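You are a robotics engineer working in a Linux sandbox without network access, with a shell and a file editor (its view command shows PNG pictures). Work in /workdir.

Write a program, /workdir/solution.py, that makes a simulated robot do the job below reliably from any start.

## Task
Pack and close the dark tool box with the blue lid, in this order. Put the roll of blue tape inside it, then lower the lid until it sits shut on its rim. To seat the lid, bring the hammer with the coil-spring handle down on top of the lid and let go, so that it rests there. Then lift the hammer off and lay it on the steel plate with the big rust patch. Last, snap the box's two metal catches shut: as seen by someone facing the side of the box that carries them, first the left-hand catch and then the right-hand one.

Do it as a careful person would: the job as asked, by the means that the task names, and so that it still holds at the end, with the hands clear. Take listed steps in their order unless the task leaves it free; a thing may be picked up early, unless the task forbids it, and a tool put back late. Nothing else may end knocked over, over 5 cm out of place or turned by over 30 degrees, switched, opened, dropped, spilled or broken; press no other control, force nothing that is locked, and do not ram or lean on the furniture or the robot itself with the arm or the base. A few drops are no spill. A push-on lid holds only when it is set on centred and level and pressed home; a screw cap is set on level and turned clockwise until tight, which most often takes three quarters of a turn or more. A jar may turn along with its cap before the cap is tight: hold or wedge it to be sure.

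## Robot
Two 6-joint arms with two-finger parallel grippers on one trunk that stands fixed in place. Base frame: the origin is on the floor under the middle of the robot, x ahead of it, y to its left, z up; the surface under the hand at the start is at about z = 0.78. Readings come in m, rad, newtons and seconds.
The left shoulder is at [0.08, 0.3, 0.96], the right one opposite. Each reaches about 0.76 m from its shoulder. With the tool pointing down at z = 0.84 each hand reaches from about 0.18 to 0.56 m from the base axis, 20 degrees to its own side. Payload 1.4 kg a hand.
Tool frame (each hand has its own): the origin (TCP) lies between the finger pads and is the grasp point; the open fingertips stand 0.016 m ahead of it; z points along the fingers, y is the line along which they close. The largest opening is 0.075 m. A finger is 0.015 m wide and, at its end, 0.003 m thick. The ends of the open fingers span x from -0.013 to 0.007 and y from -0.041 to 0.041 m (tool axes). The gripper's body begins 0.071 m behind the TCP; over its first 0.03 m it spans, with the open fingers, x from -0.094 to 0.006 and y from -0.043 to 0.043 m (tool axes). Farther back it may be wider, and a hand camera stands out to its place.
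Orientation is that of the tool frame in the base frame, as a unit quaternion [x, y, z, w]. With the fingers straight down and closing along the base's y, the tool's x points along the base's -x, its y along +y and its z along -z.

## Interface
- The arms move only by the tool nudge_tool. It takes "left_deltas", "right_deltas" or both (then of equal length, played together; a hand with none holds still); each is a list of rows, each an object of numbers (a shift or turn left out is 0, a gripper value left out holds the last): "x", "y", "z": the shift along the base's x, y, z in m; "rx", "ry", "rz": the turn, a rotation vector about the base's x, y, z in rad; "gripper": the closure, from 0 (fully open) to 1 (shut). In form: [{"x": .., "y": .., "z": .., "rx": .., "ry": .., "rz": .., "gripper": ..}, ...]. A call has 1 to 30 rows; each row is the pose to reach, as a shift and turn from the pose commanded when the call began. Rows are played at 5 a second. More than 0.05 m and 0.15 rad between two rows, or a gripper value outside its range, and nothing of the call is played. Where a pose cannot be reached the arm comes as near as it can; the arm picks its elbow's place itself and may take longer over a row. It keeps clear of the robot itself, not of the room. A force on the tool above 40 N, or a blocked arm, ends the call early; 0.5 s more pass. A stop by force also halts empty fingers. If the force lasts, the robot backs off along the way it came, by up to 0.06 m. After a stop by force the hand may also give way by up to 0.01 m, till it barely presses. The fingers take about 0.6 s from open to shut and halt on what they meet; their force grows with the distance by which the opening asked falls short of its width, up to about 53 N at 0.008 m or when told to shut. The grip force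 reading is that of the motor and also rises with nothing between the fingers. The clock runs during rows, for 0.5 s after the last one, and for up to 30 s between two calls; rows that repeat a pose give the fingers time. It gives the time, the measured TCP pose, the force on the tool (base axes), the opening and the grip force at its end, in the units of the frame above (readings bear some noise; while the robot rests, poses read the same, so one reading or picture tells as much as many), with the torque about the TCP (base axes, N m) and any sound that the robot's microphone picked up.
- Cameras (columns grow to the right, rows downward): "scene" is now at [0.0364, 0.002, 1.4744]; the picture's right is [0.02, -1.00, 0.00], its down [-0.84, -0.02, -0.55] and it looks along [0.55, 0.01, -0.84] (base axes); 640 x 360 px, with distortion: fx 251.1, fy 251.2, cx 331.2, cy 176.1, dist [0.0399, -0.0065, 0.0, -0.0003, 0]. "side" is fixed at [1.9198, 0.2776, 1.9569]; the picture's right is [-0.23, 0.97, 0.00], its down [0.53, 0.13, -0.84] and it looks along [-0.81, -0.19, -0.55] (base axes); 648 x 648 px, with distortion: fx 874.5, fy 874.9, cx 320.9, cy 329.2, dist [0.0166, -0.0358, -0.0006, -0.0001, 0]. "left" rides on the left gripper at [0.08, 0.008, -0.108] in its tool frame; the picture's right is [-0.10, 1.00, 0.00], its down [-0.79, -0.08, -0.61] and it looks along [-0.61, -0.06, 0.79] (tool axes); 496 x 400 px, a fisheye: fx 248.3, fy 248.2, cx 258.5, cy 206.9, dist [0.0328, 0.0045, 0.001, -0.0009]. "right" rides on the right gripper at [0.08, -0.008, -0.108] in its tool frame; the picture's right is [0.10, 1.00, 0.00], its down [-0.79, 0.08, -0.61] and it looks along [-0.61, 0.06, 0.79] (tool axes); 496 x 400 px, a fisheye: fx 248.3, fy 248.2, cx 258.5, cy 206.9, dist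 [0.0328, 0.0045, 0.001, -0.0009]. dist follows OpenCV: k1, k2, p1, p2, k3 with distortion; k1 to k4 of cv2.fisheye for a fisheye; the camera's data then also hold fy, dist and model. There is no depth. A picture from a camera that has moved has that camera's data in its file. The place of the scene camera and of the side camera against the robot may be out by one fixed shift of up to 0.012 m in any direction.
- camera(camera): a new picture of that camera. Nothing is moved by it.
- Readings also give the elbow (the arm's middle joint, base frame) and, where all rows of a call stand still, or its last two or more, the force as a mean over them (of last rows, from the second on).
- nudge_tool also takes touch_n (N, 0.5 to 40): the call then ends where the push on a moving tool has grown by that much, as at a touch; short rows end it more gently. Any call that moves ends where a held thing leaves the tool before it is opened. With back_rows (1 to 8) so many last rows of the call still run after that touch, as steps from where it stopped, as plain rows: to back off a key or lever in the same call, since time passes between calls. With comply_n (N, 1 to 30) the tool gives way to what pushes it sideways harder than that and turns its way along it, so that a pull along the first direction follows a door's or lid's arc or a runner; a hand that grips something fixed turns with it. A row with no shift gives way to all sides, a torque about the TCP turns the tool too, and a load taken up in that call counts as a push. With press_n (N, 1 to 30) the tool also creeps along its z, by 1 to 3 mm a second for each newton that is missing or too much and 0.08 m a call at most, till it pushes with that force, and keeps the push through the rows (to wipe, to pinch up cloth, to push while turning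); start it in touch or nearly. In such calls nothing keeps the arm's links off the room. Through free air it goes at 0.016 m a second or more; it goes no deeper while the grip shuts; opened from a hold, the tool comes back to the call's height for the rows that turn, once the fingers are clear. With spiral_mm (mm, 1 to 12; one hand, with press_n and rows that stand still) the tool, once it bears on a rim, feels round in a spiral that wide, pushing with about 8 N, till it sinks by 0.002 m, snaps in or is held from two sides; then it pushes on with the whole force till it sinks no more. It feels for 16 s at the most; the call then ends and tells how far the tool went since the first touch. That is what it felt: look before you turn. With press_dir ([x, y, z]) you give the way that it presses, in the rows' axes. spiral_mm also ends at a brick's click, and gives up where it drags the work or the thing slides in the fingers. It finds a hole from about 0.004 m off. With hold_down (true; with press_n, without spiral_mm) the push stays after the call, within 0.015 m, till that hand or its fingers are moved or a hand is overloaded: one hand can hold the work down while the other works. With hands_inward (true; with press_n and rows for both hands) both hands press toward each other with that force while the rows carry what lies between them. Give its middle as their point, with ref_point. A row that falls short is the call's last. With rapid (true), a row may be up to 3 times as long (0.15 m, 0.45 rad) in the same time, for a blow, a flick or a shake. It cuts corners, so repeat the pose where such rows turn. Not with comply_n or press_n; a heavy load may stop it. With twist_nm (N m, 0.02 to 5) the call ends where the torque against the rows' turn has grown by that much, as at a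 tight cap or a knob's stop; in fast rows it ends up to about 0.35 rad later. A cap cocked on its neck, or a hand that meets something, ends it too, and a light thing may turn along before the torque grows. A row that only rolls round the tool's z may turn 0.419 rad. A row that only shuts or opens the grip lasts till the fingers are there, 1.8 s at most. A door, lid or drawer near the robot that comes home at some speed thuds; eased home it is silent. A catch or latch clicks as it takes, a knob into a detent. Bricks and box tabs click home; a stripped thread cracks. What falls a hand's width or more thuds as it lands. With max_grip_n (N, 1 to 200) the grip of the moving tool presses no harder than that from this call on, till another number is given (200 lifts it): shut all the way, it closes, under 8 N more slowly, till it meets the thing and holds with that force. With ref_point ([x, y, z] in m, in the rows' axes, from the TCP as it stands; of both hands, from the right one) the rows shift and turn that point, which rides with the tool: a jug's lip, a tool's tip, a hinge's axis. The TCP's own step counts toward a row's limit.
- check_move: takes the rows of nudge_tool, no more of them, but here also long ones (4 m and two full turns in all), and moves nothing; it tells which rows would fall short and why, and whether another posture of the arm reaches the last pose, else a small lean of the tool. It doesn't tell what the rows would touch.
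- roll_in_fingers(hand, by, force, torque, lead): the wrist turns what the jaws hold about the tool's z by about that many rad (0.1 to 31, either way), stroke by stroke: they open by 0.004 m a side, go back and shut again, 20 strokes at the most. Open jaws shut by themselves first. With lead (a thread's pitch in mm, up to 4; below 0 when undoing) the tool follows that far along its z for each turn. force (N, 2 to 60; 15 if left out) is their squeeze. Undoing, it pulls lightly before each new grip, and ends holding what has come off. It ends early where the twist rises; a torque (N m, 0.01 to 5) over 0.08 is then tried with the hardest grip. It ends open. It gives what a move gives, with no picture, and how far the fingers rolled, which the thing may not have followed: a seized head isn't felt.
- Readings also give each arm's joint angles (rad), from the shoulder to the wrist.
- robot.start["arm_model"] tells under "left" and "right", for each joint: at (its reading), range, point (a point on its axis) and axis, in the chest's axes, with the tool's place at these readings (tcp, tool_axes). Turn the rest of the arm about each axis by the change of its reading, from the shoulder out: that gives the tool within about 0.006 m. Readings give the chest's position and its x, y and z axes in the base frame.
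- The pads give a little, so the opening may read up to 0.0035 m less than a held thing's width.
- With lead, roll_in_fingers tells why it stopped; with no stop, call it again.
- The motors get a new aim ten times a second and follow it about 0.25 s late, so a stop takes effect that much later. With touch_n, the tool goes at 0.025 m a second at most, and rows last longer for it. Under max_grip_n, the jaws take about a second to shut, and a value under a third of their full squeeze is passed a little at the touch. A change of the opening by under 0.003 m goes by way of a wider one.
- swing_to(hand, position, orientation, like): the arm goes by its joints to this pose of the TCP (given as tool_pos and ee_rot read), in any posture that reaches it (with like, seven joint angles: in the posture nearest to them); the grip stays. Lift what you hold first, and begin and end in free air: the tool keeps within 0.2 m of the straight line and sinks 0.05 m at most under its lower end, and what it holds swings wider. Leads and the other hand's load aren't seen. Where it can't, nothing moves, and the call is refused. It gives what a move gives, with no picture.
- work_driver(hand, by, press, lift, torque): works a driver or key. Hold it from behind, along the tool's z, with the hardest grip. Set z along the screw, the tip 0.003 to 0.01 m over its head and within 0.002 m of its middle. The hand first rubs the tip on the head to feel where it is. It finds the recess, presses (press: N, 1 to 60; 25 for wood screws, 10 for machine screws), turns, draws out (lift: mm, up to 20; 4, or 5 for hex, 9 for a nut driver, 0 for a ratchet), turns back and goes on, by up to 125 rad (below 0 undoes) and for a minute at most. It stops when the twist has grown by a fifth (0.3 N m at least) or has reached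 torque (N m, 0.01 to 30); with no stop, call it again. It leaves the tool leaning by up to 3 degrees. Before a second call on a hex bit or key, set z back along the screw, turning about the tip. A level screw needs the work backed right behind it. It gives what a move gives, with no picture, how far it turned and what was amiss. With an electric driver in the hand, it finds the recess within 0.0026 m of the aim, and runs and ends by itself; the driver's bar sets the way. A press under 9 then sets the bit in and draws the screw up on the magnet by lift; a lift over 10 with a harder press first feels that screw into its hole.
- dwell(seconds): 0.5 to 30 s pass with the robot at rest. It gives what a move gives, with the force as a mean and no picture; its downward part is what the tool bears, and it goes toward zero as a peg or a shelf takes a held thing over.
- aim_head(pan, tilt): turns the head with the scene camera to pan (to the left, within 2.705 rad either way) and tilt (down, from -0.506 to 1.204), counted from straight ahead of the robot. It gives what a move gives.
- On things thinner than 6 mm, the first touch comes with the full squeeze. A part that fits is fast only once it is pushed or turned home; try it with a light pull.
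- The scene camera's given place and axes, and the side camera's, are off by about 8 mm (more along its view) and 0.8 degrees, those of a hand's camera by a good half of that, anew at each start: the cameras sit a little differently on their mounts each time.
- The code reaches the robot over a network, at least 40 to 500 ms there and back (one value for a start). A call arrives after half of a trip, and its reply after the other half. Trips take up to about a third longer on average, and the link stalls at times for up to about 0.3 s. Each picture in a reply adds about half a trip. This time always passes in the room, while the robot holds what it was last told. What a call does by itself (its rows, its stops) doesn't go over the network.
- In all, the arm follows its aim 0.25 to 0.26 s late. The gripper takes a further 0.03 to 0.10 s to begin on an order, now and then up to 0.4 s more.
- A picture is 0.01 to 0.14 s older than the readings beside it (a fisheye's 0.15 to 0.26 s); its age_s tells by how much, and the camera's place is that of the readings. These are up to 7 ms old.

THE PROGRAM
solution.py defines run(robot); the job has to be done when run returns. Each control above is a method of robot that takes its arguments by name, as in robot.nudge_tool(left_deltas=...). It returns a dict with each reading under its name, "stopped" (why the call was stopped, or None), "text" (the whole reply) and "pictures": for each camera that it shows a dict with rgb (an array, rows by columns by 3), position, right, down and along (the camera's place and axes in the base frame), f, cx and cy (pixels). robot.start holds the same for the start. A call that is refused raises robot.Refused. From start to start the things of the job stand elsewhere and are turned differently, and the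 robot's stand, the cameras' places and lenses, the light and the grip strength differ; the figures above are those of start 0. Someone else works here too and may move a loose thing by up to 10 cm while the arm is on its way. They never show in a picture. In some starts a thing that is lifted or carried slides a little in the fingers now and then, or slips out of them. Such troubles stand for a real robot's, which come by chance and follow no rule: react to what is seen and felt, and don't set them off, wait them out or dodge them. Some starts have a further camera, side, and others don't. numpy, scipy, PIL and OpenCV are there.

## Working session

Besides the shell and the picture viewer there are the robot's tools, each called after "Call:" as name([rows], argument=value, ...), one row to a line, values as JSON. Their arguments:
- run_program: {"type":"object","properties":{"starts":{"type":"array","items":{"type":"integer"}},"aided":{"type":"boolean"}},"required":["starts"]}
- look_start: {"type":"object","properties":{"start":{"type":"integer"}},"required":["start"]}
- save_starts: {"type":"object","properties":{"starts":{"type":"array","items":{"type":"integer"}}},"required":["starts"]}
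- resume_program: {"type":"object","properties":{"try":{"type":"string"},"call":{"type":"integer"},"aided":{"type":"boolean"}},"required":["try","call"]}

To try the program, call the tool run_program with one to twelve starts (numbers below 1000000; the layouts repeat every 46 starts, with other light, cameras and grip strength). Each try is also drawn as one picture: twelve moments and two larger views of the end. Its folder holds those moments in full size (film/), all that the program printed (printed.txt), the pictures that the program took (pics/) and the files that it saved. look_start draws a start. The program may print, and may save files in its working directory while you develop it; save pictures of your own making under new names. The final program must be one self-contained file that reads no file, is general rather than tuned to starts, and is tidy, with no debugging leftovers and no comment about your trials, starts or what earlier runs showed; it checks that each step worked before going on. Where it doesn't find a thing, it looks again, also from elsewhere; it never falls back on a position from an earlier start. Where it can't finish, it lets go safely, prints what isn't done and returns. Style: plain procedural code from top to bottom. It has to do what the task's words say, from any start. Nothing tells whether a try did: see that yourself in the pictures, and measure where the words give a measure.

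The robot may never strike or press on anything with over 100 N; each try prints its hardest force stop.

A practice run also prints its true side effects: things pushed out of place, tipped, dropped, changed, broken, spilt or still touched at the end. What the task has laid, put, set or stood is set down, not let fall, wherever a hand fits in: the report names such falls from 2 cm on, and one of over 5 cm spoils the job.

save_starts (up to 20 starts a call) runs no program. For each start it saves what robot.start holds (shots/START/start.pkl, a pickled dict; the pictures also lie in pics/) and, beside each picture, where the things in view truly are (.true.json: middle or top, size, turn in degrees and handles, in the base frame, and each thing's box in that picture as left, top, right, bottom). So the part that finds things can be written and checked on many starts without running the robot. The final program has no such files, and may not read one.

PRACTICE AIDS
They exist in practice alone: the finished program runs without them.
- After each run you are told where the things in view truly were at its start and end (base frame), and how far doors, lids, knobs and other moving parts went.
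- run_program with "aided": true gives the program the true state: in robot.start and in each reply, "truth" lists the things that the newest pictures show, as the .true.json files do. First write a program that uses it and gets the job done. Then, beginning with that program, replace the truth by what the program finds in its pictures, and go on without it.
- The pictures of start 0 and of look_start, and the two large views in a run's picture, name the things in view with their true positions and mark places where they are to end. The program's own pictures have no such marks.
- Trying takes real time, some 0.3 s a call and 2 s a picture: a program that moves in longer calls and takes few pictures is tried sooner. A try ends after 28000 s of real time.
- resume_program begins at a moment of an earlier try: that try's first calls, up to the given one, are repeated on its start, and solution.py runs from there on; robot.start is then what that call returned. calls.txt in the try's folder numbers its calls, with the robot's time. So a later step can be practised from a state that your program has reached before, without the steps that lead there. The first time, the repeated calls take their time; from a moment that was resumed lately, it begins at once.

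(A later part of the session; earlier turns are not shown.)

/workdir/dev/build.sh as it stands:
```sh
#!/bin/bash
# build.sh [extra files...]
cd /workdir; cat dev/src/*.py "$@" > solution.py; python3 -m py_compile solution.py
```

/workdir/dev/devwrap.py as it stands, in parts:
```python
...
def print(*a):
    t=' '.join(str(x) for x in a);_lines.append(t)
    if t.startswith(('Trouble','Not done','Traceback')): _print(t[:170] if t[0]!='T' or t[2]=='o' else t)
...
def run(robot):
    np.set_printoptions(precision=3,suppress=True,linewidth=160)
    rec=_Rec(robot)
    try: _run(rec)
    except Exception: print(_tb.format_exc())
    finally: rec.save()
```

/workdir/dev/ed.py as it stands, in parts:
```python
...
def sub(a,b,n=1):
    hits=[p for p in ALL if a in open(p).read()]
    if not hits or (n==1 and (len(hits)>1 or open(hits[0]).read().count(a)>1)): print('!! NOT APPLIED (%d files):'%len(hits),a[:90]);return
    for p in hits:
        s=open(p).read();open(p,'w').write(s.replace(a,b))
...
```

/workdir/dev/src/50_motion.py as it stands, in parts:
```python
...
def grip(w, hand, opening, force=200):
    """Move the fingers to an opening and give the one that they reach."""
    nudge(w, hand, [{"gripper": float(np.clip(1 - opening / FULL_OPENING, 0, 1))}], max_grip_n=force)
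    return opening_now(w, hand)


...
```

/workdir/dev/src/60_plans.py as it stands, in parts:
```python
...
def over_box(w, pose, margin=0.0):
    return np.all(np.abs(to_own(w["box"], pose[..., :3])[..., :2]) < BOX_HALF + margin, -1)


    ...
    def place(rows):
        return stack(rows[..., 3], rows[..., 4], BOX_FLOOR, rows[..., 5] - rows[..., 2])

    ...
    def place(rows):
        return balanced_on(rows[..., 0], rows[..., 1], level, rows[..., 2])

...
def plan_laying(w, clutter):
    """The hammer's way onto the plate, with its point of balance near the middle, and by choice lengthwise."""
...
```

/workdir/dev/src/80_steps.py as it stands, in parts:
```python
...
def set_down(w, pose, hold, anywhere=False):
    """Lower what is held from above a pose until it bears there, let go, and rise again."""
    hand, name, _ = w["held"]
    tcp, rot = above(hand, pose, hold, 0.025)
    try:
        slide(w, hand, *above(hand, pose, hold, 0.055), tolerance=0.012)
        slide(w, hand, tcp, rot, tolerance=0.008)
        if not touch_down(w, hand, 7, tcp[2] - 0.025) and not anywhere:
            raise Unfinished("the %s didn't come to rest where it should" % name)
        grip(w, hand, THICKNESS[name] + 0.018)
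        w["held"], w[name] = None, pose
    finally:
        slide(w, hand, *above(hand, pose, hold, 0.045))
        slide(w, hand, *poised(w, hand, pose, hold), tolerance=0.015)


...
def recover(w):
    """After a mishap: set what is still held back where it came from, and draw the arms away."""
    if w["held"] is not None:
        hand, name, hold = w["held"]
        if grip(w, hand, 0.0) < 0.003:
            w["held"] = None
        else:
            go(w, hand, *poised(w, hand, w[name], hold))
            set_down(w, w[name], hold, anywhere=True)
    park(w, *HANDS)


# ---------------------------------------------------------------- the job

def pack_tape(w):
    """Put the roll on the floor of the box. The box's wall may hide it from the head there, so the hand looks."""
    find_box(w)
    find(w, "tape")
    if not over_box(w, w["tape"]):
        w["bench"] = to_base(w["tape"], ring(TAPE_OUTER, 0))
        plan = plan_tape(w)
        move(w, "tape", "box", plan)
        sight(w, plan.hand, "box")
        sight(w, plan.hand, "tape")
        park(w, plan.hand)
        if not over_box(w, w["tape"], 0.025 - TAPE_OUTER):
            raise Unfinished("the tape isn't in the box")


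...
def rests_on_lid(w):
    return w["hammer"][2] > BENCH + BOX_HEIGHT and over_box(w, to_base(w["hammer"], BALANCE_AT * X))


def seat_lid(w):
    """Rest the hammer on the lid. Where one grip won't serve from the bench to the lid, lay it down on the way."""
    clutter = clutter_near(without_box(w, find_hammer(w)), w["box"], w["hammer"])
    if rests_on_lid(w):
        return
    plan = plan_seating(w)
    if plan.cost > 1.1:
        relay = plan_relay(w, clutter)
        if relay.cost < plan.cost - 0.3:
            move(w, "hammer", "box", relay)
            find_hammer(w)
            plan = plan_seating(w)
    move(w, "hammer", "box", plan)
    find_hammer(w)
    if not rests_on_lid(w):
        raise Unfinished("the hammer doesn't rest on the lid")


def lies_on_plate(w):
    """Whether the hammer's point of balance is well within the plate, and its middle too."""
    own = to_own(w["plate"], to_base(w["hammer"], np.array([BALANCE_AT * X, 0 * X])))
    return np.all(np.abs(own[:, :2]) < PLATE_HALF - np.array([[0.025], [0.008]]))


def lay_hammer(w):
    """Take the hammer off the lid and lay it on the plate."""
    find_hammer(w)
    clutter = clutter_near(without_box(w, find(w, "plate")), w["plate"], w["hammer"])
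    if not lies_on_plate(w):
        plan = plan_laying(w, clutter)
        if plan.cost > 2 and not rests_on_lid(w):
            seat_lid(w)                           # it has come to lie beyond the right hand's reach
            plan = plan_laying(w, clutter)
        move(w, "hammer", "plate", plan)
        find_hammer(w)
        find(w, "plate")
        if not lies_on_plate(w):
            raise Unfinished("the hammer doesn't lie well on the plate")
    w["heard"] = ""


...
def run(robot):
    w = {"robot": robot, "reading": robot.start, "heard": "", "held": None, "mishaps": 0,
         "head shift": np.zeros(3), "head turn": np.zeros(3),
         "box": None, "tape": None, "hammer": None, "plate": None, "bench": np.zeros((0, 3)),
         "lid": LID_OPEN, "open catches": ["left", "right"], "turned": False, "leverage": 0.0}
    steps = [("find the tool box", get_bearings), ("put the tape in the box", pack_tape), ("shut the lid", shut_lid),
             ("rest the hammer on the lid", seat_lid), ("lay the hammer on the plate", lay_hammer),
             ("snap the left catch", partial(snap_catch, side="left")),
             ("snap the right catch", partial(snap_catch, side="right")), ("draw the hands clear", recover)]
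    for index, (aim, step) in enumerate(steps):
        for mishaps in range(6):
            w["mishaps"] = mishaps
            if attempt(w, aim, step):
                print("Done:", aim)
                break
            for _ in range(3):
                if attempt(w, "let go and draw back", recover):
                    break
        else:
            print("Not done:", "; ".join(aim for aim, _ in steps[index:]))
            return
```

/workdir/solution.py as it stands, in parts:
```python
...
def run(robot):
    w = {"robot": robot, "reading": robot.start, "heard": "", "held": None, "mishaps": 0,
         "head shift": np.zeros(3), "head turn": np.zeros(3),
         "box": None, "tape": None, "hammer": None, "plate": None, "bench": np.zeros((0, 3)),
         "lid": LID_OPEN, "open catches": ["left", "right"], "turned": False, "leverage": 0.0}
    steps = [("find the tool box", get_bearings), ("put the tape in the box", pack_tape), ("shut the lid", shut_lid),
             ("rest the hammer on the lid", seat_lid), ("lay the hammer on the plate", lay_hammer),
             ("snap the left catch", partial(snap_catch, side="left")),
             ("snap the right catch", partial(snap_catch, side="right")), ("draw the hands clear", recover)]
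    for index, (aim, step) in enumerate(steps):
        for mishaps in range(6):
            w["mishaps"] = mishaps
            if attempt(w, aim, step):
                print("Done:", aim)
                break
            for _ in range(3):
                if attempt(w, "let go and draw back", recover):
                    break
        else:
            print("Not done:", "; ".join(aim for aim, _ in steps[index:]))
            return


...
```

```bash
cd /workdir/runs && cut -c1-210 019_start351/dev.txt
```

```text
   #1 t0 find_box [0.86] err [27 -8  0 -1] lid 1.83
   #4 t8 find_box [0.85] err [26 -6  0 -1] lid 1.83
   #6 t14 sight left box [0.83, 0.83] err [-1  1 -2 -1] lid 1.83
Done: find the tool box
   #8 t20 find_box [0.84] err [ 3  5  0 -1] lid 1.83
   #9 t20 find tape [1.0, 0.19] err [1 5 0 0] 
   plan_tape 4s 0.59 left hold [-0.046 -0.008  0.017] [ 0.096 -0.586 -0.805] place [-0.016  0.008  0.004  0.725]
   #12 t32 sight left tape [0.99] err [-1 16 -6  0] 
   #14 t35 sight left tape 0.008 [1.0] err [ 1 16 -5  0] 
   #18 t43 touch 3 calls 2 moved [  4.  -3. -21.] z 0.7917 above -0
   #21 t48 shut left 0.0188
   #24 t55 sight left box 0.01 [0.93] err [ 7  8 -8 -2] lid 1.83
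   #29 t66 touch 7 calls 3 moved [ 12.  -4. -24.] z 0.7970 above 4
   #33 t72 sight left box [0.93] err [12  7 -6 -2] lid 1.83
   #34 t72 sight left tape [1.0] err [-2  3 -5  0] 
Done: put the tape in the box
   #36 t81 find_box [0.85] err [ 3  5  0 -1] lid 1.83
   plan_lid 1s 1.30 [-0.045  0.736 -0.176 -0.002  0.647]
   #39 t89 sight right box [0.65] err [-5 -1  7 -2] lid 1.83
   #43 t99 shut right 0.0235
   #45  thud
   #52 t123 find_box [0.94] err [0 2 0 0] lid 0.00
Done: shut the lid
   #53 t123 find_box [0.94] err [1 3 0 0] lid 0.00
   #54 t123 find hammer [1.0, 0.68] err [ 5  7  0 -4] 
   plan_seating 12s 1.69 left hold [ 0.031 -0.001  0.018] [ 0.462  0.228 -0.857] place [-0.141  0.037  0.177  5.183]
   plan_seating 3s 1.66 right hold [ 0.048 -0.003  0.018] [-0.612  0.396 -0.685] place [-0.141  0.037  0.177  5.184]
   plan_seating 3s 1.00 right hold [0.036 0.004 0.019] [ 0.059 -0.487 -0.872] place [-0.027 -0.057  0.177  3.009]
   plan_seating 3s 1.46 right hold [0.032 0.004 0.019] [ 0.354 -0.523 -0.775] place [-0.03  -0.057  0.177  2.898]
   plan_seating 3s 0.73 right hold [0.045 0.003 0.018] [-0.6   -0.333 -0.728] place [-0.026 -0.061  0.177  3.144]
   plan_relay 22s 0.73 left hold [ 0.034 -0.     0.017] [ 0.167  0.    -0.986] place [-0.383 -0.005  0.     4.935]
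   #57 t162 sight left hammer [0.88] err [-12  -1  -3  -1] 
   #59 t165 sight left hammer 0.008 [0.9] err [-10  -1  -2  -1] 
   #63 t174 touch 3 calls 2 moved [  3.   1. -21.] z 0.7950 above 0
   #66 t178 shut left 0.0082
   #70 t188 sight left box 0.01 [0.95] err [ 0  5 -4  1] lid 0.00
   #74 t197 touch 7 calls 2 moved [  6.  -4. -18.] z 0.7987 above 6
   #79 t208 find_box [0.94] err [1 3 0 0] lid 0.00
   #80 t208 find hammer [1.0, 0.69, 1.0] err [-2  6  0 -3] 
   plan_seating 10s 0.73 right hold [0.045 0.002 0.017] [-0.604 -0.324 -0.728] place [-0.026 -0.061  0.177  3.146]
   #83 t239 sight right hammer [0.9] err [ 5  3 13  0] 
   #85 t242 sight right hammer 0.008 [0.77] err [ 3  9 10  2] 
   #88 t249 touch 3 calls 2 moved [  1.   1. -22.] z 0.8087 above 1
   #91 t253 shut right 0.0079
   #95 t263 sight right box 0.01 [0.68] err [-10   0  14   1] lid 0.00
   #101 t275 touch 7 calls 2 moved [  7.   5. -25.] z 0.9952 above 7
   #106 t284 find_box [0.94] err [0 3 0 0] lid 0.00
   #107 t284 find hammer [0.63, 0.89, 0.88] err [ 6 13  0  2] 
Done: rest the hammer on the lid
   #108 t284 find_box [0.94] err [0 3 0 0] lid 0.00
   #109 t284 find hammer [0.63, 0.89, 0.87] err [ 3 12  0 -2] 
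   #110 t284 find plate [0.92] err [-4  5  0 -2] 
   plan_laying 2s 0.70 right hold [0.044 0.003 0.018] [-0.565 -0.39  -0.727] place [ 0.024 -0.006  0.008  2.893]
   #113 t313 sight right hammer [0.85] err [1 7 7 0] 
   #115 t315 sight right hammer 0.008 [0.86] err [1 7 6 2] 
   #119 t324 touch 3 calls 2 moved [ 0. -0. -9.] z 0.9948 above 14
   #122 t328 shut right 0.0081
   #125 stopped in row 4 (right hand): the held thing left the tool; the commanded pose is now the the held thing left the tool; the commanded pose is now the measured one
Trouble, trying to lay the hammer on the plate: the right hand was stopped: stopped in row 4 (right hand): the held thing left the tool; the commanded pose is now the measured one
   #126 t335 shut right 0.0
   #128 t340 find_box [0.93] err [1 3 0 0] lid 0.00
   #129 t340 find hammer [0.62, 0.83, 0.84] err [-1 15  0  0] 
   #130 t340 find plate [0.92, 0.9] err [-2  6  0 -2] 
   plan_laying 2s 0.70 right hold [0.045 0.003 0.018] [-0.591 -0.37  -0.717] place [ 0.024 -0.006  0.008  2.899]
   #133 t359 sight right hammer [0.86] err [ 1  6 10  1] 
   #135 t361 sight right hammer 0.008 [0.82] err [1 7 8 2] 
   #139 t370 touch 3 calls 2 moved [ 0.  0. -7.] z 0.9944 above 12
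   #142 t374 shut right 0.0081
   #146 t383 sight right plate 0.01 [0.0] FAILED 
   #151 t394 touch 7 calls 3 moved [  3.   1. -27.] z 0.8053 above -0
   #156 t403 find_box [0.94] err [1 3 0 0] lid 0.00
   #157 t403 find hammer [1.0, 0.67, 1.0] err [-11   2   8  -3] 
   #158 t403 find plate [0.88, 0.88] err [-4  5  0 -2] 
Done: lay the hammer on the plate
   #159 t403 find_box [0.94] err [1 3 0 0] lid 0.00
   plan_push 0s 4.44 [-0.012 -0.291  0.125  0.553]
   plan_push 0s 2.66 [-0.012 -0.336  0.236  0.382]
   plan_push 0s 1.52 [-0.012 -0.726  0.11   1.062]
   plan_push 0s 0.70 [-0.012 -0.81   0.12   1.223]
   plan_push 0s 0.20 [ 0.    -0.835  0.35  -1.53 ]
   #160 t422 shut left 0.0001
   #162 t426 sight left box [0.68] err [6 4 9 0] lid 0.00
   plan_push 0s 0.19 [ 0.    -0.844  0.35  -1.571]
   #175 t449 push calls 16 heard  end True stroke y 0.104
   #177 t453 find_box [0.93] err [ 1  4  0 -1] lid 0.00
   plan_push 0s 1.14 [-0.012 -0.742  0.087  1.008]
   #178 t456 shut left 0.0001
   #180 t462 sight left box [0.82] err [  6  11 -10  -3] lid 0.00
   plan_push 0s 2.30 [-0.012 -0.672  0.146  1.145]
   #200 t496 push calls 23 heard  end True stroke y 0.139
Trouble, trying to snap the left catch: the left catch hasn't taken
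   #202 t502 find_box [0.94] err [0 4 0 0] lid 0.00
   plan_push 0s 1.21 [-0.012 -0.795  0.085  1.031]
   #203 t504 shut left 0.0001
   #205 t510 sight left box [0.69] err [  6  10 -10  -2] lid 0.00
   plan_push 0s 2.29 [-0.012 -0.718  0.114  1.104]
   #221  click
   #223 t542 push calls 21 heard click end False stroke y 0.133
Done: snap the left catch
   #224 t542 find_box [0.92] err [-1  5  0  0] lid 0.00
   plan_push 1s 0.14 [ 0.    -1.03   0.35  -1.571]
   #225 t545 shut left 0.0001
   #227 t552 sight left box [0.61] err [11 -5  0 -1] lid 0.00
   plan_push 0s 0.15 [-0.    -0.997  0.35  -1.571]
   #239  click
   #241 t578 push calls 17 heard click end False stroke y 0.139
Done: snap the right catch
Done: draw the hands clear
```

```bash
cd /workdir/runs && sed -n '/Done: rest/,$p' 019_start136/dev.txt | cut -c1-210; echo; sed -n '/Done: rest/,$p' 019_start305/dev.txt | cut -c1-210
```

```text
Done: rest the hammer on the lid
   #84 t232 find_box [0.83] err [ 1 -7  0  0] lid 0.00
   #85 t232 find hammer [0.68, 0.85, 0.87] err [-7  0  0  1] 
   #86 t232 find plate [0.92] err [-1 -7  0 -3] 
   plan_laying 3s 0.18 right hold [0.04  0.    0.016] [-0.469 -0.003 -0.883] place [ 0.025 -0.004  0.008  2.968]
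   #89 t271 sight right hammer [0.94] err [-3  3 -3  2] 
   #91 t274 sight right hammer 0.008 [0.79] err [2 3 3 2] 
   #94 t282 touch 3 calls 2 moved [  1.   1. -18.] z 0.9801 above 3
   #97 t286 shut right 0.0087
   #101 t295 sight right plate 0.01 [0.95] err [ 6 -3  1 -1] 
   #102 stopped in row 4 (right hand): the held thing left the tool; the commanded pose is now the the held thing left the tool; the commanded pose is now the measured one
Trouble, trying to lay the hammer on the plate: the right hand was stopped: stopped in row 4 (right hand): the held thing left the tool; the commanded pose is now the measured one
   #105 t303 shut right 0.0
   #107 t306 find_box [0.83] err [ 1 -7  0  0] lid 0.00
   #108 t306 find hammer [0.97, 0.88, 0.23] err [-8 -9  0  0] 
   #109 t306 find plate [0.86, 0.88] err [ -5 -12   0  -3] 
Done: lay the hammer on the plate
   #110 t306 find_box [0.82] err [ 1 -7  0  0] lid 0.00
   plan_push 0s 0.13 [ 0.    -1.311  0.273  1.288]
   plan_push 0s 0.13 [ 0.    -1.309  0.278  1.287]
   #111 t322 shut left 0.0
   #113 t329 sight left box [0.91] err [ -3 -12  10   0] lid 0.00
   plan_push 0s 0.12 [ 0.    -1.326  0.219  1.347]
   #126  click
   #127 t355 push calls 17 heard click end False stroke y 0.139
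Done: snap the left catch
   #128 t355 find_box [0.84] err [ 1 -7  0  0] lid 0.00
   plan_push 0s 0.09 [-0.    -1.399  0.35  -1.571]
   plan_push 0s 0.09 [ 0.    -1.399  0.35  -1.571]
   #129 t358 shut left 0.0
   #131 t365 sight left box [0.88] err [  3 -11  -1  -1] lid 0.00
   plan_push 0s 0.09 [-0.    -1.399  0.35  -1.571]
   #143  click
   #144 t389 push calls 16 heard click end False stroke y 0.139
Done: snap the right catch
Done: draw the hands clear

Done: rest the hammer on the lid
   #105 t252 find_box [0.94] err [0 3 0 0] lid 0.00
   #106 t252 find hammer [0.62, 0.87, 0.85] err [-1 11  0  1] 
   #107 t252 find plate [0.92] err [-7 10  0 -2] 
   plan_laying 2s 0.69 right hold [0.045 0.003 0.018] [-0.589 -0.363 -0.721] place [ 0.025 -0.005  0.008  2.952]
   #110 t278 sight right hammer [0.9] err [ 9 19  3  2] 
   #112 t280 sight right hammer 0.008 [0.83] err [ 7 17  2  2] 
   #117 t288 touch 3 calls 2 moved [-0.  0. -0.] z 1.0104 above 33
Trouble, trying to lay the hammer on the plate: the fingers didn't get down beside the hammer
   #122 t296 find_box [0.95] err [0 4 0 0] lid 0.00
   #123 t296 find hammer [0.59, 0.88, 0.89] err [-1 12  0  1] 
   #124 t296 find plate [0.92, 0.91] err [-10   8   0  -2] 
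   plan_laying 2s 0.71 right hold [0.045 0.003 0.018] [-0.589 -0.371 -0.718] place [ 0.024 -0.006  0.008  2.899]
   #127 t313 sight right hammer [0.81] err [ 7 16  5  2] 
   #129 t315 sight right hammer 0.008 [0.82] err [ 6 15  1  2] 
   #132 t321 touch 3 calls 2 moved [ 1.  0. -0.] z 0.9957 above 20
   #135 t324 shut right 0.0081
   #139 t332 sight right plate 0.01 [0.0] FAILED 
   #144 t341 touch 7 calls 3 moved [  4.   1. -36.] z 0.7983 above -7
   #149 t350 find_box [0.94] err [-1  4  0  1] lid 0.00
   #150 t350 find hammer [0.91, 0.64, 0.92] err [-12   9   8  -3] 
   #151 t350 find plate [0.89, 0.89] err [-8  6  0 -2] 
Done: lay the hammer on the plate
   #152 t350 find_box [0.94] err [0 4 0 0] lid 0.00
   plan_push 0s 3.78 [-0.012 -0.297  0.141  0.492]
   plan_push 0s 2.34 [-0.012 -0.367  0.255  0.376]
   plan_push 0s 1.22 [-0.012 -0.736  0.087  1.008]
   plan_push 0s 0.59 [-0.007 -0.811  0.127  1.218]
   plan_push 0s 0.19 [ 0.    -0.872  0.35  -1.57 ]
   #153 t366 shut left 0.0001
   #155 t370 sight left box [0.71] err [ 6 -2 11  0] lid 0.00
   plan_push 0s 0.18 [-0.    -0.864  0.35  -1.571]
   #168 t390 push calls 16 heard  end True stroke y 0.104
   #170 t393 find_box [0.91] err [-1  7  0  0] lid 0.00
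   plan_push 1s 0.67 [-0.011 -0.811  0.128  1.219]
   #171 t396 shut left 0.0001
   #173 t402 sight left box [0.88] err [  9   4 -10  -2] lid 0.00
   plan_push 1s 1.70 [-0.012 -0.741  0.088  1.249]
   #188  click
   #190 t427 push calls 20 heard click end False stroke y 0.139
Done: snap the left catch
   #191 t427 find_box [0.91] err [-3  6  0  0] lid 0.00
   plan_push 0s 0.14 [ 0.    -1.052  0.35  -1.571]
   #192 t429 shut left 0.0001
   #194 t436 sight left box [0.58, 0.6] FAILED lid 0.00
   #194 t436 push calls 3 heard  end None stroke y 0.139
Trouble, trying to snap the right catch: the box isn't where it was
   #196 t441 find_box [0.91] err [-2  7  0  0] lid 0.00
   plan_push 0s 0.13 [ 0.    -1.03   0.35  -1.571]
   #197 t443 shut left 0.0001
   #199 t447 sight left box [0.71] err [ 3 -2  9  0] lid 0.00
   plan_push 0s 0.12 [-0.    -1.03   0.35  -1.571]
   #211  click
   #212 t466 push calls 16 heard click end False stroke y 0.146
Done: snap the right catch
Done: draw the hands clear
```

```bash
cd /workdir && cat > dev/t_boxway.py <<'EOF'
import sys,pickle,numpy as np
np.set_printoptions(precision=3,suppress=True,linewidth=160)
for d in sys.argv[1:]:
    log=pickle.load(open(d+'/log.pkl','rb'));last=None;first=None
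    print(d)
    for i,(n,k,r) in enumerate(log):
        for t in r.get('truth',[]):
            if t['name']=='tool box':
                p=np.array([*t['centre'][:2],t['yaw']%360])
                if first is None: first=p
                if last is None or np.abs((p-last)*[1000,1000,2]).max()>1.5:
                    print('  ',i,n,np.round((p-first)*[1000,1000,1],1),'%.0f'%(1000*np.hypot(*(p-first)[:2])));last=p
EOF
python3 dev/t_boxway.py runs/019_start351 runs/019_start305 runs/019_start232 runs/019_start227; ls runs | grep -E "start(29|75|121|167|213|259|2|48|94|140|186)$"
```

```text
runs/019_start351
   0 start [0. 0. 0.] 0
   45 nudge_tool [ -9. -10.  -2.] 13
   46 nudge_tool [-4. -5. -3.] 6
   47 nudge_tool [ 0. -2. -4.] 2
   170 nudge_tool [-2. -5. -3.] 5
   171 nudge_tool [ -6. -14.   0.] 15
   172 nudge_tool [ -8. -21.   2.] 22
   173 nudge_tool [-10. -31.   5.] 33
   198 nudge_tool [-13. -42.   5.] 44
   221 nudge_tool [-14. -46.   5.] 48
runs/019_start305
   0 start [0. 0. 0.] 0
   40 nudge_tool [2. 1. 0.] 2
   43 nudge_tool [-6. -7. -1.] 9
   44 nudge_tool [-1. -2. -2.] 2
   45 nudge_tool [ 1.  0. -3.] 1
   163 nudge_tool [-2. -6. -1.] 6
   164 nudge_tool [ -6. -15.   2.] 16
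   165 nudge_tool [ -7. -26.   5.] 27
   166 nudge_tool [ -7. -34.   7.] 35
runs/019_start232
   0 start [0. 0. 0.] 0
   39 nudge_tool [2. 1. 0.] 2
   143 nudge_tool [ 5. -2.  1.] 5
   144 nudge_tool [ 5. -9.  3.] 10
   145 nudge_tool [  4. -16.   5.] 16
   146 nudge_tool [  5. -24.   7.] 25
   147 nudge_tool [  5. -32.   9.] 32
   148 nudge_tool [  6. -35.   9.] 36
runs/019_start227
   0 start [0. 0. 0.] 0
   44 nudge_tool [-7. -3. -1.] 8
   46 nudge_tool [-12.  -4.  -1.] 13
011_start2
011_start29
012_start48
012_start75
013_start121
013_start94
014_start121
015_start140
015_start167
015_start213
018_start186
018_start259
```

```bash
cd /workdir && rm -rf /tmp/src_c9 && cp -r dev/src /tmp/src_c9 && cat dev/ed.py && cat > /tmp/e1.py <<'EOF'
exec(open('/workdir/dev/ed.py').read())
sub('''        w["held"], w[name] = None, pose
''','''        w["held"], w["slipped"], w[name] = None, False, pose
''')
sub('''        if grip(w, hand, 0.0) < 0.003:
            w["held"] = None
''','''        if grip(w, hand, 0.0) < 0.003:
            w["held"], w["slipped"] = None, True
''')
sub('''# ---------------------------------------------------------------- the job
''','''def to_be_taken_anew(w):
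    """A thing that has slipped from the fingers isn't laid down, even if it fell into its place."""
    return w["slipped"] and w["mishaps"] < 5


# ---------------------------------------------------------------- the job
''')
sub('''    if not over_box(w, w["tape"]):
''','''    if not over_box(w, w["tape"]) or to_be_taken_anew(w):
''')
sub('''    if rests_on_lid(w):
        return
''','''    if rests_on_lid(w) and not to_be_taken_anew(w):
        return
''')
sub('''    if not lies_on_plate(w):
        plan = plan_laying(w, clutter)
''','''    if not lies_on_plate(w) or to_be_taken_anew(w):
        plan = plan_laying(w, clutter)
''')
sub('''"held": None, "mishaps": 0,''','''"held": None, "slipped": False, "mishaps": 0,''')
EOF
python3 /tmp/e1.py; ls dev/*.py | head -80; grep -n "resume\|_state\|notes" dev/*.py | head -20; ls runs/019_start136; sed -n 98,110p runs/019_start136/calls.txt | cut -c1-160
```

```text
H='/workdir/dev/src/10_head.py';A='/workdir/dev/src/20_arm.py';P='/workdir/dev/src/30_pictures.py';T='/workdir/dev/src/35_things.py';M='/workdir/dev/src/50_motion.py';L='/workdir/dev/src/60_plans.py';F='/workdir/dev/src/70_finding.py';S='/workdir/dev/src/80_steps.py'
ALL=[H,A,P,T,M,L,F,S]
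def sub(a,b,n=1):
    hits=[p for p in ALL if a in open(p).read()]
    if not hits or (n==1 and (len(hits)>1 or open(hits[0]).read().count(a)>1)): print('!! NOT APPLIED (%d files):'%len(hits),a[:90]);return
    for p in hits:
        s=open(p).read();open(p,'w').write(s.replace(a,b))
def between(a,b,new):
    "replace from the start of a up to the start of b (None: end of file)"
    hits=[p for p in ALL if a in open(p).read()]
    if len(hits)!=1: print('!! NOT APPLIED',a);return
    s=open(hits[0]).read();i=s.index(a);j=len(s) if b is None else s.index(b,i+1);open(hits[0],'w').write(s[:i]+new+s[j:])
def func(name,new):
    "replace a whole top-level function"
    import re
    hits=[p for p in ALL if '\ndef %s('%name in open(p).read()]
    if len(hits)!=1: print('!! NOT APPLIED',name);return
    s=open(hits[0]).read();i=s.index('\ndef %s('%name)+1;m=re.search(r'\n\n\n(?=[^\s])',s[i:]);j=len(s) if m is None else i+m.start()
    if new.strip(): s=s[:i]+new.strip('\n')+(s[j:] if m else '\n')
    else: s=s[:i]+s[j+3:] if m else s[:i].rstrip('\n')+'\n'
    open(hits[0],'w').write(s)
dev/cheat.py
dev/devwrap.py
dev/ed.py
dev/exp1.py
dev/exp2.py
dev/exp3.py
dev/exp_common.py
dev/lib.py
dev/mont.py
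dev/moves.py
dev/pick.py
dev/showlog.py
dev/summ.py
dev/t_all.py
dev/t_arm.py
dev/t_ask.py
dev/t_box.py
dev/t_boxway.py
dev/t_c.py
dev/t_c2.py
dev/t_c3.py
dev/t_cal.py
dev/t_catch.py
dev/t_clear.py
dev/t_cmd.py
dev/t_cue.py
dev/t_cv.py
dev/t_end.py
dev/t_false.py
dev/t_fh.py
dev/t_fh0.py
dev/t_fh2.py
dev/t_fh3.py
dev/t_fh4.py
dev/t_fh5.py
dev/t_fh6.py
dev/t_find.py
dev/t_flap.py
dev/t_front.py
dev/t_geo.py
dev/t_h.py
dev/t_ham.py
dev/t_head.py
dev/t_held.py
dev/t_hid.py
dev/t_jump.py
dev/t_lid.py
dev/t_moved.py
dev/t_moves.py
dev/t_num.py
dev/t_opt.py
dev/t_p.py
dev/t_p2.py
dev/t_q.py
dev/t_rect.py
dev/t_rep.py
dev/t_s.py
dev/t_slide.py
dev/t_slide2.py
dev/t_sp.py
dev/t_spare.py
dev/t_strokes.py
dev/t_t.py
dev/t_v.py
dev/t_why.py
dev/viz.py
dev/viz2.py
dev/x_views.py
dev/devwrap.py:12:    def __init__(s,robot): s.r=robot;s.start=robot.start;s.Refused=robot.Refused;s.log=[];s.notes=[];s.T={};s.add('start',{},robot.start);s.t=0
dev/devwrap.py:27:    def save(s): open('dev.txt','w').write('\n'.join(_lines)+'\n');_pk.dump(s.log,open('log.pkl','wb'));_pk.dump(s.notes,open('notes.pkl','wb'))
dev/devwrap.py:47:def _state(w): return _cp.deepcopy({k:v for k,v in w.items() if k not in('robot','reading')})
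dev/devwrap.py:50:    p=_look(w,name);w['robot'].notes.append((len(w['robot'].log)-1,_doing[0],_state(w)));return p
dev/viz2.py:8:    log=pickle.load(open(path+'/log.pkl','rb'));notes={i:(d,s) for i,d,s in pickle.load(open(path+'/notes.pkl','rb'))};T={};reading=None
dev/viz2.py:12:        if i in notes:
dev/viz2.py:13:            d,s=notes[i];w={'head shift':s.get('drift'),'head turn':np.zeros(3),'mishaps':0,**s,'reading':reading};p=dict(r['pictures'][k['camera']]);p['rgb']=cv2.imdecode(p['png'],1);p['name']=k['camera']
calls.txt
dev.txt
film
film.png
log.pkl
notes.pkl
pics
printed.txt
solution.py
98 288.0 s nudge_tool
99 289.8 s nudge_tool
100 295.1 s nudge_tool
101 295.5 s camera
102 298.1 s nudge_tool
103 299.8 s nudge_tool
104 301.6 s nudge_tool
105 302.7 s nudge_tool
106 306.3 s nudge_tool
107 306.7 s camera
108 308.2 s camera
109 316.9 s camera
110 318.6 s camera
```

```bash
cd /workdir && cat > dev/mkresume.py <<'EOF'
# mkresume.py run_dir call first_step ["statements on w"] -> builds solution.py that goes on from there
import sys,pickle,base64,subprocess
d,call,first=sys.argv[1],int(sys.argv[2]),int(sys.argv[3]);more=sys.argv[4] if len(sys.argv)>4 else 'pass'
notes=pickle.load(open(d+'/notes.pkl','rb'))
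st=[s for i,_,s in notes if i<=call][-1]
subprocess.run(['/workdir/dev/build.sh','dev/devwrap.py'])
s=open('/workdir/solution.py').read()
a='    for index, (aim, step) in enumerate(steps):\n'
assert s.count(a)==1
s=s.replace(a,'    import base64;w.update(_pk.loads(base64.b64decode(%r)));%s;steps=steps[%d:]\n'%(base64.b64encode(pickle.dumps(st)),more,first)+a)
open('/workdir/solution.py','w').write(s)
print({k:v for k,v in st.items() if k!='bench'})
EOF
python3 dev/mkresume.py runs/019_start136 107 4 'w["slipped"]=True'
```

```text
{'heard': 'thud', 'held': None, 'mishaps': 1, 'head shift': array([8.26368059e-05, 3.19568530e-03, 6.49103385e-03]), 'head turn': array([ 0.00506807, -0.00137196,  0.00114267]), 'box': array([ 0.55051667, -0.07501738,  0.78      ,  0.00754151]), 'tape': array([ 0.53833442, -0.09282404,  0.784     , -0.94984701]), 'hammer': array([ 0.51704389, -0.01161558,  0.957     ,  3.43435879]), 'plate': array([ 0.52436119, -0.29083306,  0.78      ,  0.56434834]), 'lid': 0.0, 'open catches': ['left', 'right'], 'turned': False, 'leverage': 0.0}
```

Call:
resume_program(try="019_start136", call=107, aided=true)

```text
start 136: the program ran to its end; ended at 758 s after 90 calls; force stops 0; side effects: chipping hammer on the floor; chipping hammer was dropped, not set down; chipping hammer was let fall 81 cm into its place; picture: runs/020_start136/film.png
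truly, at the start (base frame, m): masking tape middle [0.342, 0.1, 0.792], turned 90.0 degrees; tool box middle [0.549, -0.07, 0.841], turned 180.0 degrees; tool box lid middle [0.549, -0.245, 0.998], turned to 105.0 degrees (shut 0.0, open 105.0); chipping hammer middle [0.577, 0.201, 0.794], turned -137.0 degrees; rusty base plate middle [0.518, -0.288, 0.784], turned 33.0 degrees; left tool box catch middle [0.661, 0.06, 0.879], turned to 90.0 degrees (shut 0.0, open 90.0); right tool box catch middle [0.437, 0.06, 0.879], turned to 90.0 degrees (shut 0.0, open 90.0); small bolt middle [0.474, 0.55, 0.784], turned 90.0 degrees; fine grinding disc middle [0.598, 0.47, 0.789], turned 120.0 degrees; small bolt middle [0.514, 0.55, 0.784], turned 90.0 degrees; tube offcut middle [0.695, -0.55, 0.792], turned -170.0 degrees; socket switch middle [0.374, 0.695, 0.834], turned to 10.0 degrees (shut -10.0, open 10.0); fibre sanding disc middle [0.618, 0.631, 0.782], turned 120.0 degrees; fibre sanding disc middle [0.609, 0.641, 0.784], turned 160.0 degrees; vice jaw middle [0.298, -0.81, 0.85], slid to -0.0 (shut 0.0, open 0.08); wire brush middle [0.75, 0.5, 0.8], turned 90.0 degrees
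truly, at the end (base frame, m): masking tape middle [0.536, -0.09, 0.796], turned 47.0 degrees; tool box middle [0.55, -0.067, 0.841], turned -180.0 degrees; tool box lid middle [0.55, -0.065, 0.947], turned to -0.0 degrees (shut 0.0, open 105.0); chipping hammer middle [0.271, -0.4, 0.014], turned -52.0 degrees; rusty base plate middle [0.518, -0.288, 0.784], turned 33.0 degrees; left tool box catch middle [0.662, 0.063, 0.879], turned to 90.0 degrees (shut 0.0, open 90.0); right tool box catch middle [0.438, 0.062, 0.879], turned to 90.0 degrees (shut 0.0, open 90.0); socket switch middle [0.374, 0.695, 0.834], turned to 10.0 degrees (shut -10.0, open 10.0); vice jaw middle [0.298, -0.81, 0.85], slid to -0.0 (shut 0.0, open 0.08); small bolt middle [0.474, 0.55, 0.784], turned 90.0 degrees; vice screw bar middle [0.223, -0.81, 0.826], turned to -0.0 degrees (shut 0.0, open 200.0); grinder plug middle [0.375, 0.78, 0.842], turned 90.0 degrees; small bolt middle [0.514, 0.55, 0.784], turned 90.0 degrees
truly, parts that move: tool box lid turns from 0 (shut) to 105 (open) degrees: 105 at the start, -0 to 105 on the way, -0 at the end; left tool box catch turns from 0 (shut) to 90 (open) degrees: 90 at the start, 90 to 90 on the way, 90 at the end; right tool box catch turns from 0 (shut) to 90 (open) degrees: 90 at the start, 90 to 90 on the way, 90 at the end; socket switch turns from -10 (shut) to 10 (open) degrees: 10 at the start, 10 to 10 on the way, 10 at the end; vice jaw slides from 0 (shut) to 80 (open) mm: -0 at the start, -0 to -0 on the way, -0 at the end; vice screw bar turns from 0 (shut) to 200 (open) degrees: -0 at the start, -0 to -0 on the way, -0 at the end; spindle lock button slides from 0 (shut) to 4 (open) mm: -0 at the start, -0 to -0 on the way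, -0 at the end
Trouble, trying to lay the hammer on the plate: the hammer isn't where it was
Trouble, trying to lay the hammer on the plate: the hammer isn't where it was
Trouble, trying to lay the hammer on the plate: the hammer isn't where it was
Trouble, trying to lay the hammer on the plate: the hammer isn't where it was
Trouble, trying to lay the hammer on the plate: the hammer isn't where it was
Trouble, trying to lay the hammer on the plate: the hammer isn't where it was
Not done: lay the hammer on the plate; snap the left catch; snap the right catch; draw the hands clear
```

```bash
cd /workdir && cut -c1-230 runs/020_start136/dev.txt | head -50
```

```text
   #1 t0 find_box [0.79, 0.15, 0.1, 0.14, 0.16] err [ 1 -6  0  1] lid 0.00
   #8 t354 find hammer [0.67, 0.51, 0.26, 0.65, 0.51, 0.26, 0.53, 0.5, 0.25, 0.76, 0.49, 0.33] err [ 266  146 -177   -1] 
   #10 t370 find plate [0.92, 0.92] err [ -1 -10   0  -3] 
   plan_laying 3s 0.11 right hold [0.037 0.    0.017] [-0.173 -0.003 -0.985] place [ 0.024 -0.007  0.008  2.873]
   #12  thud
   #14 t383 sight right hammer [0.35] FAILED 
Trouble, trying to lay the hammer on the plate: the hammer isn't where it was
   #16 t387 find_box [0.84] err [ 1 -7  0  0] lid 0.00
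   #23 t430 find hammer [0.66, 0.52, 0.19, 0.63, 0.51, 0.2, 0.51, 0.51, 0.2, 0.78, 0.41, 0.43] err [231  10   0 176] 
   #25 t442 find plate [0.92, 0.92] err [-1 -7  0 -3] 
   plan_laying 2s 0.11 right hold [0.037 0.    0.017] [-0.174 -0.003 -0.985] place [ 0.024 -0.007  0.008  2.856]
   #29 t454 sight right hammer [0.28] FAILED 
Trouble, trying to lay the hammer on the plate: the hammer isn't where it was
   #31 t458 find_box [0.84] err [ 1 -6  0  1] lid 0.00
   #38 t499 find hammer [0.68, 0.53, 0.2, 0.63, 0.53, 0.2, 0.51, 0.49, 0.2, 0.76, 0.42, 0.45] err [229  13   0 176] 
   #40 t511 find plate [0.92, 0.92] err [ -1 -10   0  -3] 
   plan_laying 3s 0.11 right hold [0.037 0.    0.017] [-0.179 -0.003 -0.984] place [ 0.024 -0.006  0.008  2.881]
   #44 t524 sight right hammer [0.27] FAILED 
Trouble, trying to lay the hammer on the plate: the hammer isn't where it was
   #46 t529 find_box [0.81] err [ 0 -7  0  1] lid 0.00
   #53 t579 find hammer [0.66, 0.53, 0.21, 0.63, 0.5, 0.2, 0.53, 0.52, 0.2, 0.76, 0.4, 0.42] err [231  10   0 176] 
   #55 t595 find plate [0.92, 0.92] err [-1 -7  0 -3] 
   plan_laying 3s 0.11 right hold [0.037 0.    0.017] [-0.185 -0.005 -0.983] place [ 0.024 -0.007  0.008  2.864]
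   #59 t608 sight right hammer [0.27] FAILED 
Trouble, trying to lay the hammer on the plate: the hammer isn't where it was
   #61 t612 find_box [0.83] err [ 1 -6  0  0] lid 0.00
   #68 t658 find hammer [0.68, 0.54, 0.21, 0.63, 0.52, 0.2, 0.51, 0.5, 0.21, 0.8, 0.42, 0.45] err [230  17   0 176] 
   #70 t672 find plate [0.92, 0.92] err [ -1 -10   0  -3] 
   plan_laying 2s 0.11 right hold [0.037 0.    0.017] [-0.177 -0.004 -0.984] place [ 0.024 -0.006  0.008  2.892]
   #74 t685 sight right hammer [0.28] FAILED 
Trouble, trying to lay the hammer on the plate: the hammer isn't where it was
   #76 t689 find_box [0.82] err [ 1 -7  0  0] lid 0.00
   #83 t729 find hammer [0.65, 0.49, 0.21, 0.63, 0.52, 0.2, 0.51, 0.53, 0.2, 0.77, 0.45, 0.45] err [231  10   0 176] 
   #85 t741 find plate [0.93, 0.92] err [-1 -7  0 -3] 
   plan_laying 3s 0.11 right hold [0.037 0.    0.017] [-0.186 -0.004 -0.983] place [ 0.024 -0.007  0.008  2.879]
   #89 t754 sight right hammer [0.28] FAILED 
Trouble, trying to lay the hammer on the plate: the hammer isn't where it was
Not done: lay the hammer on the plate; snap the left catch; snap the right catch; draw the hands clear
```

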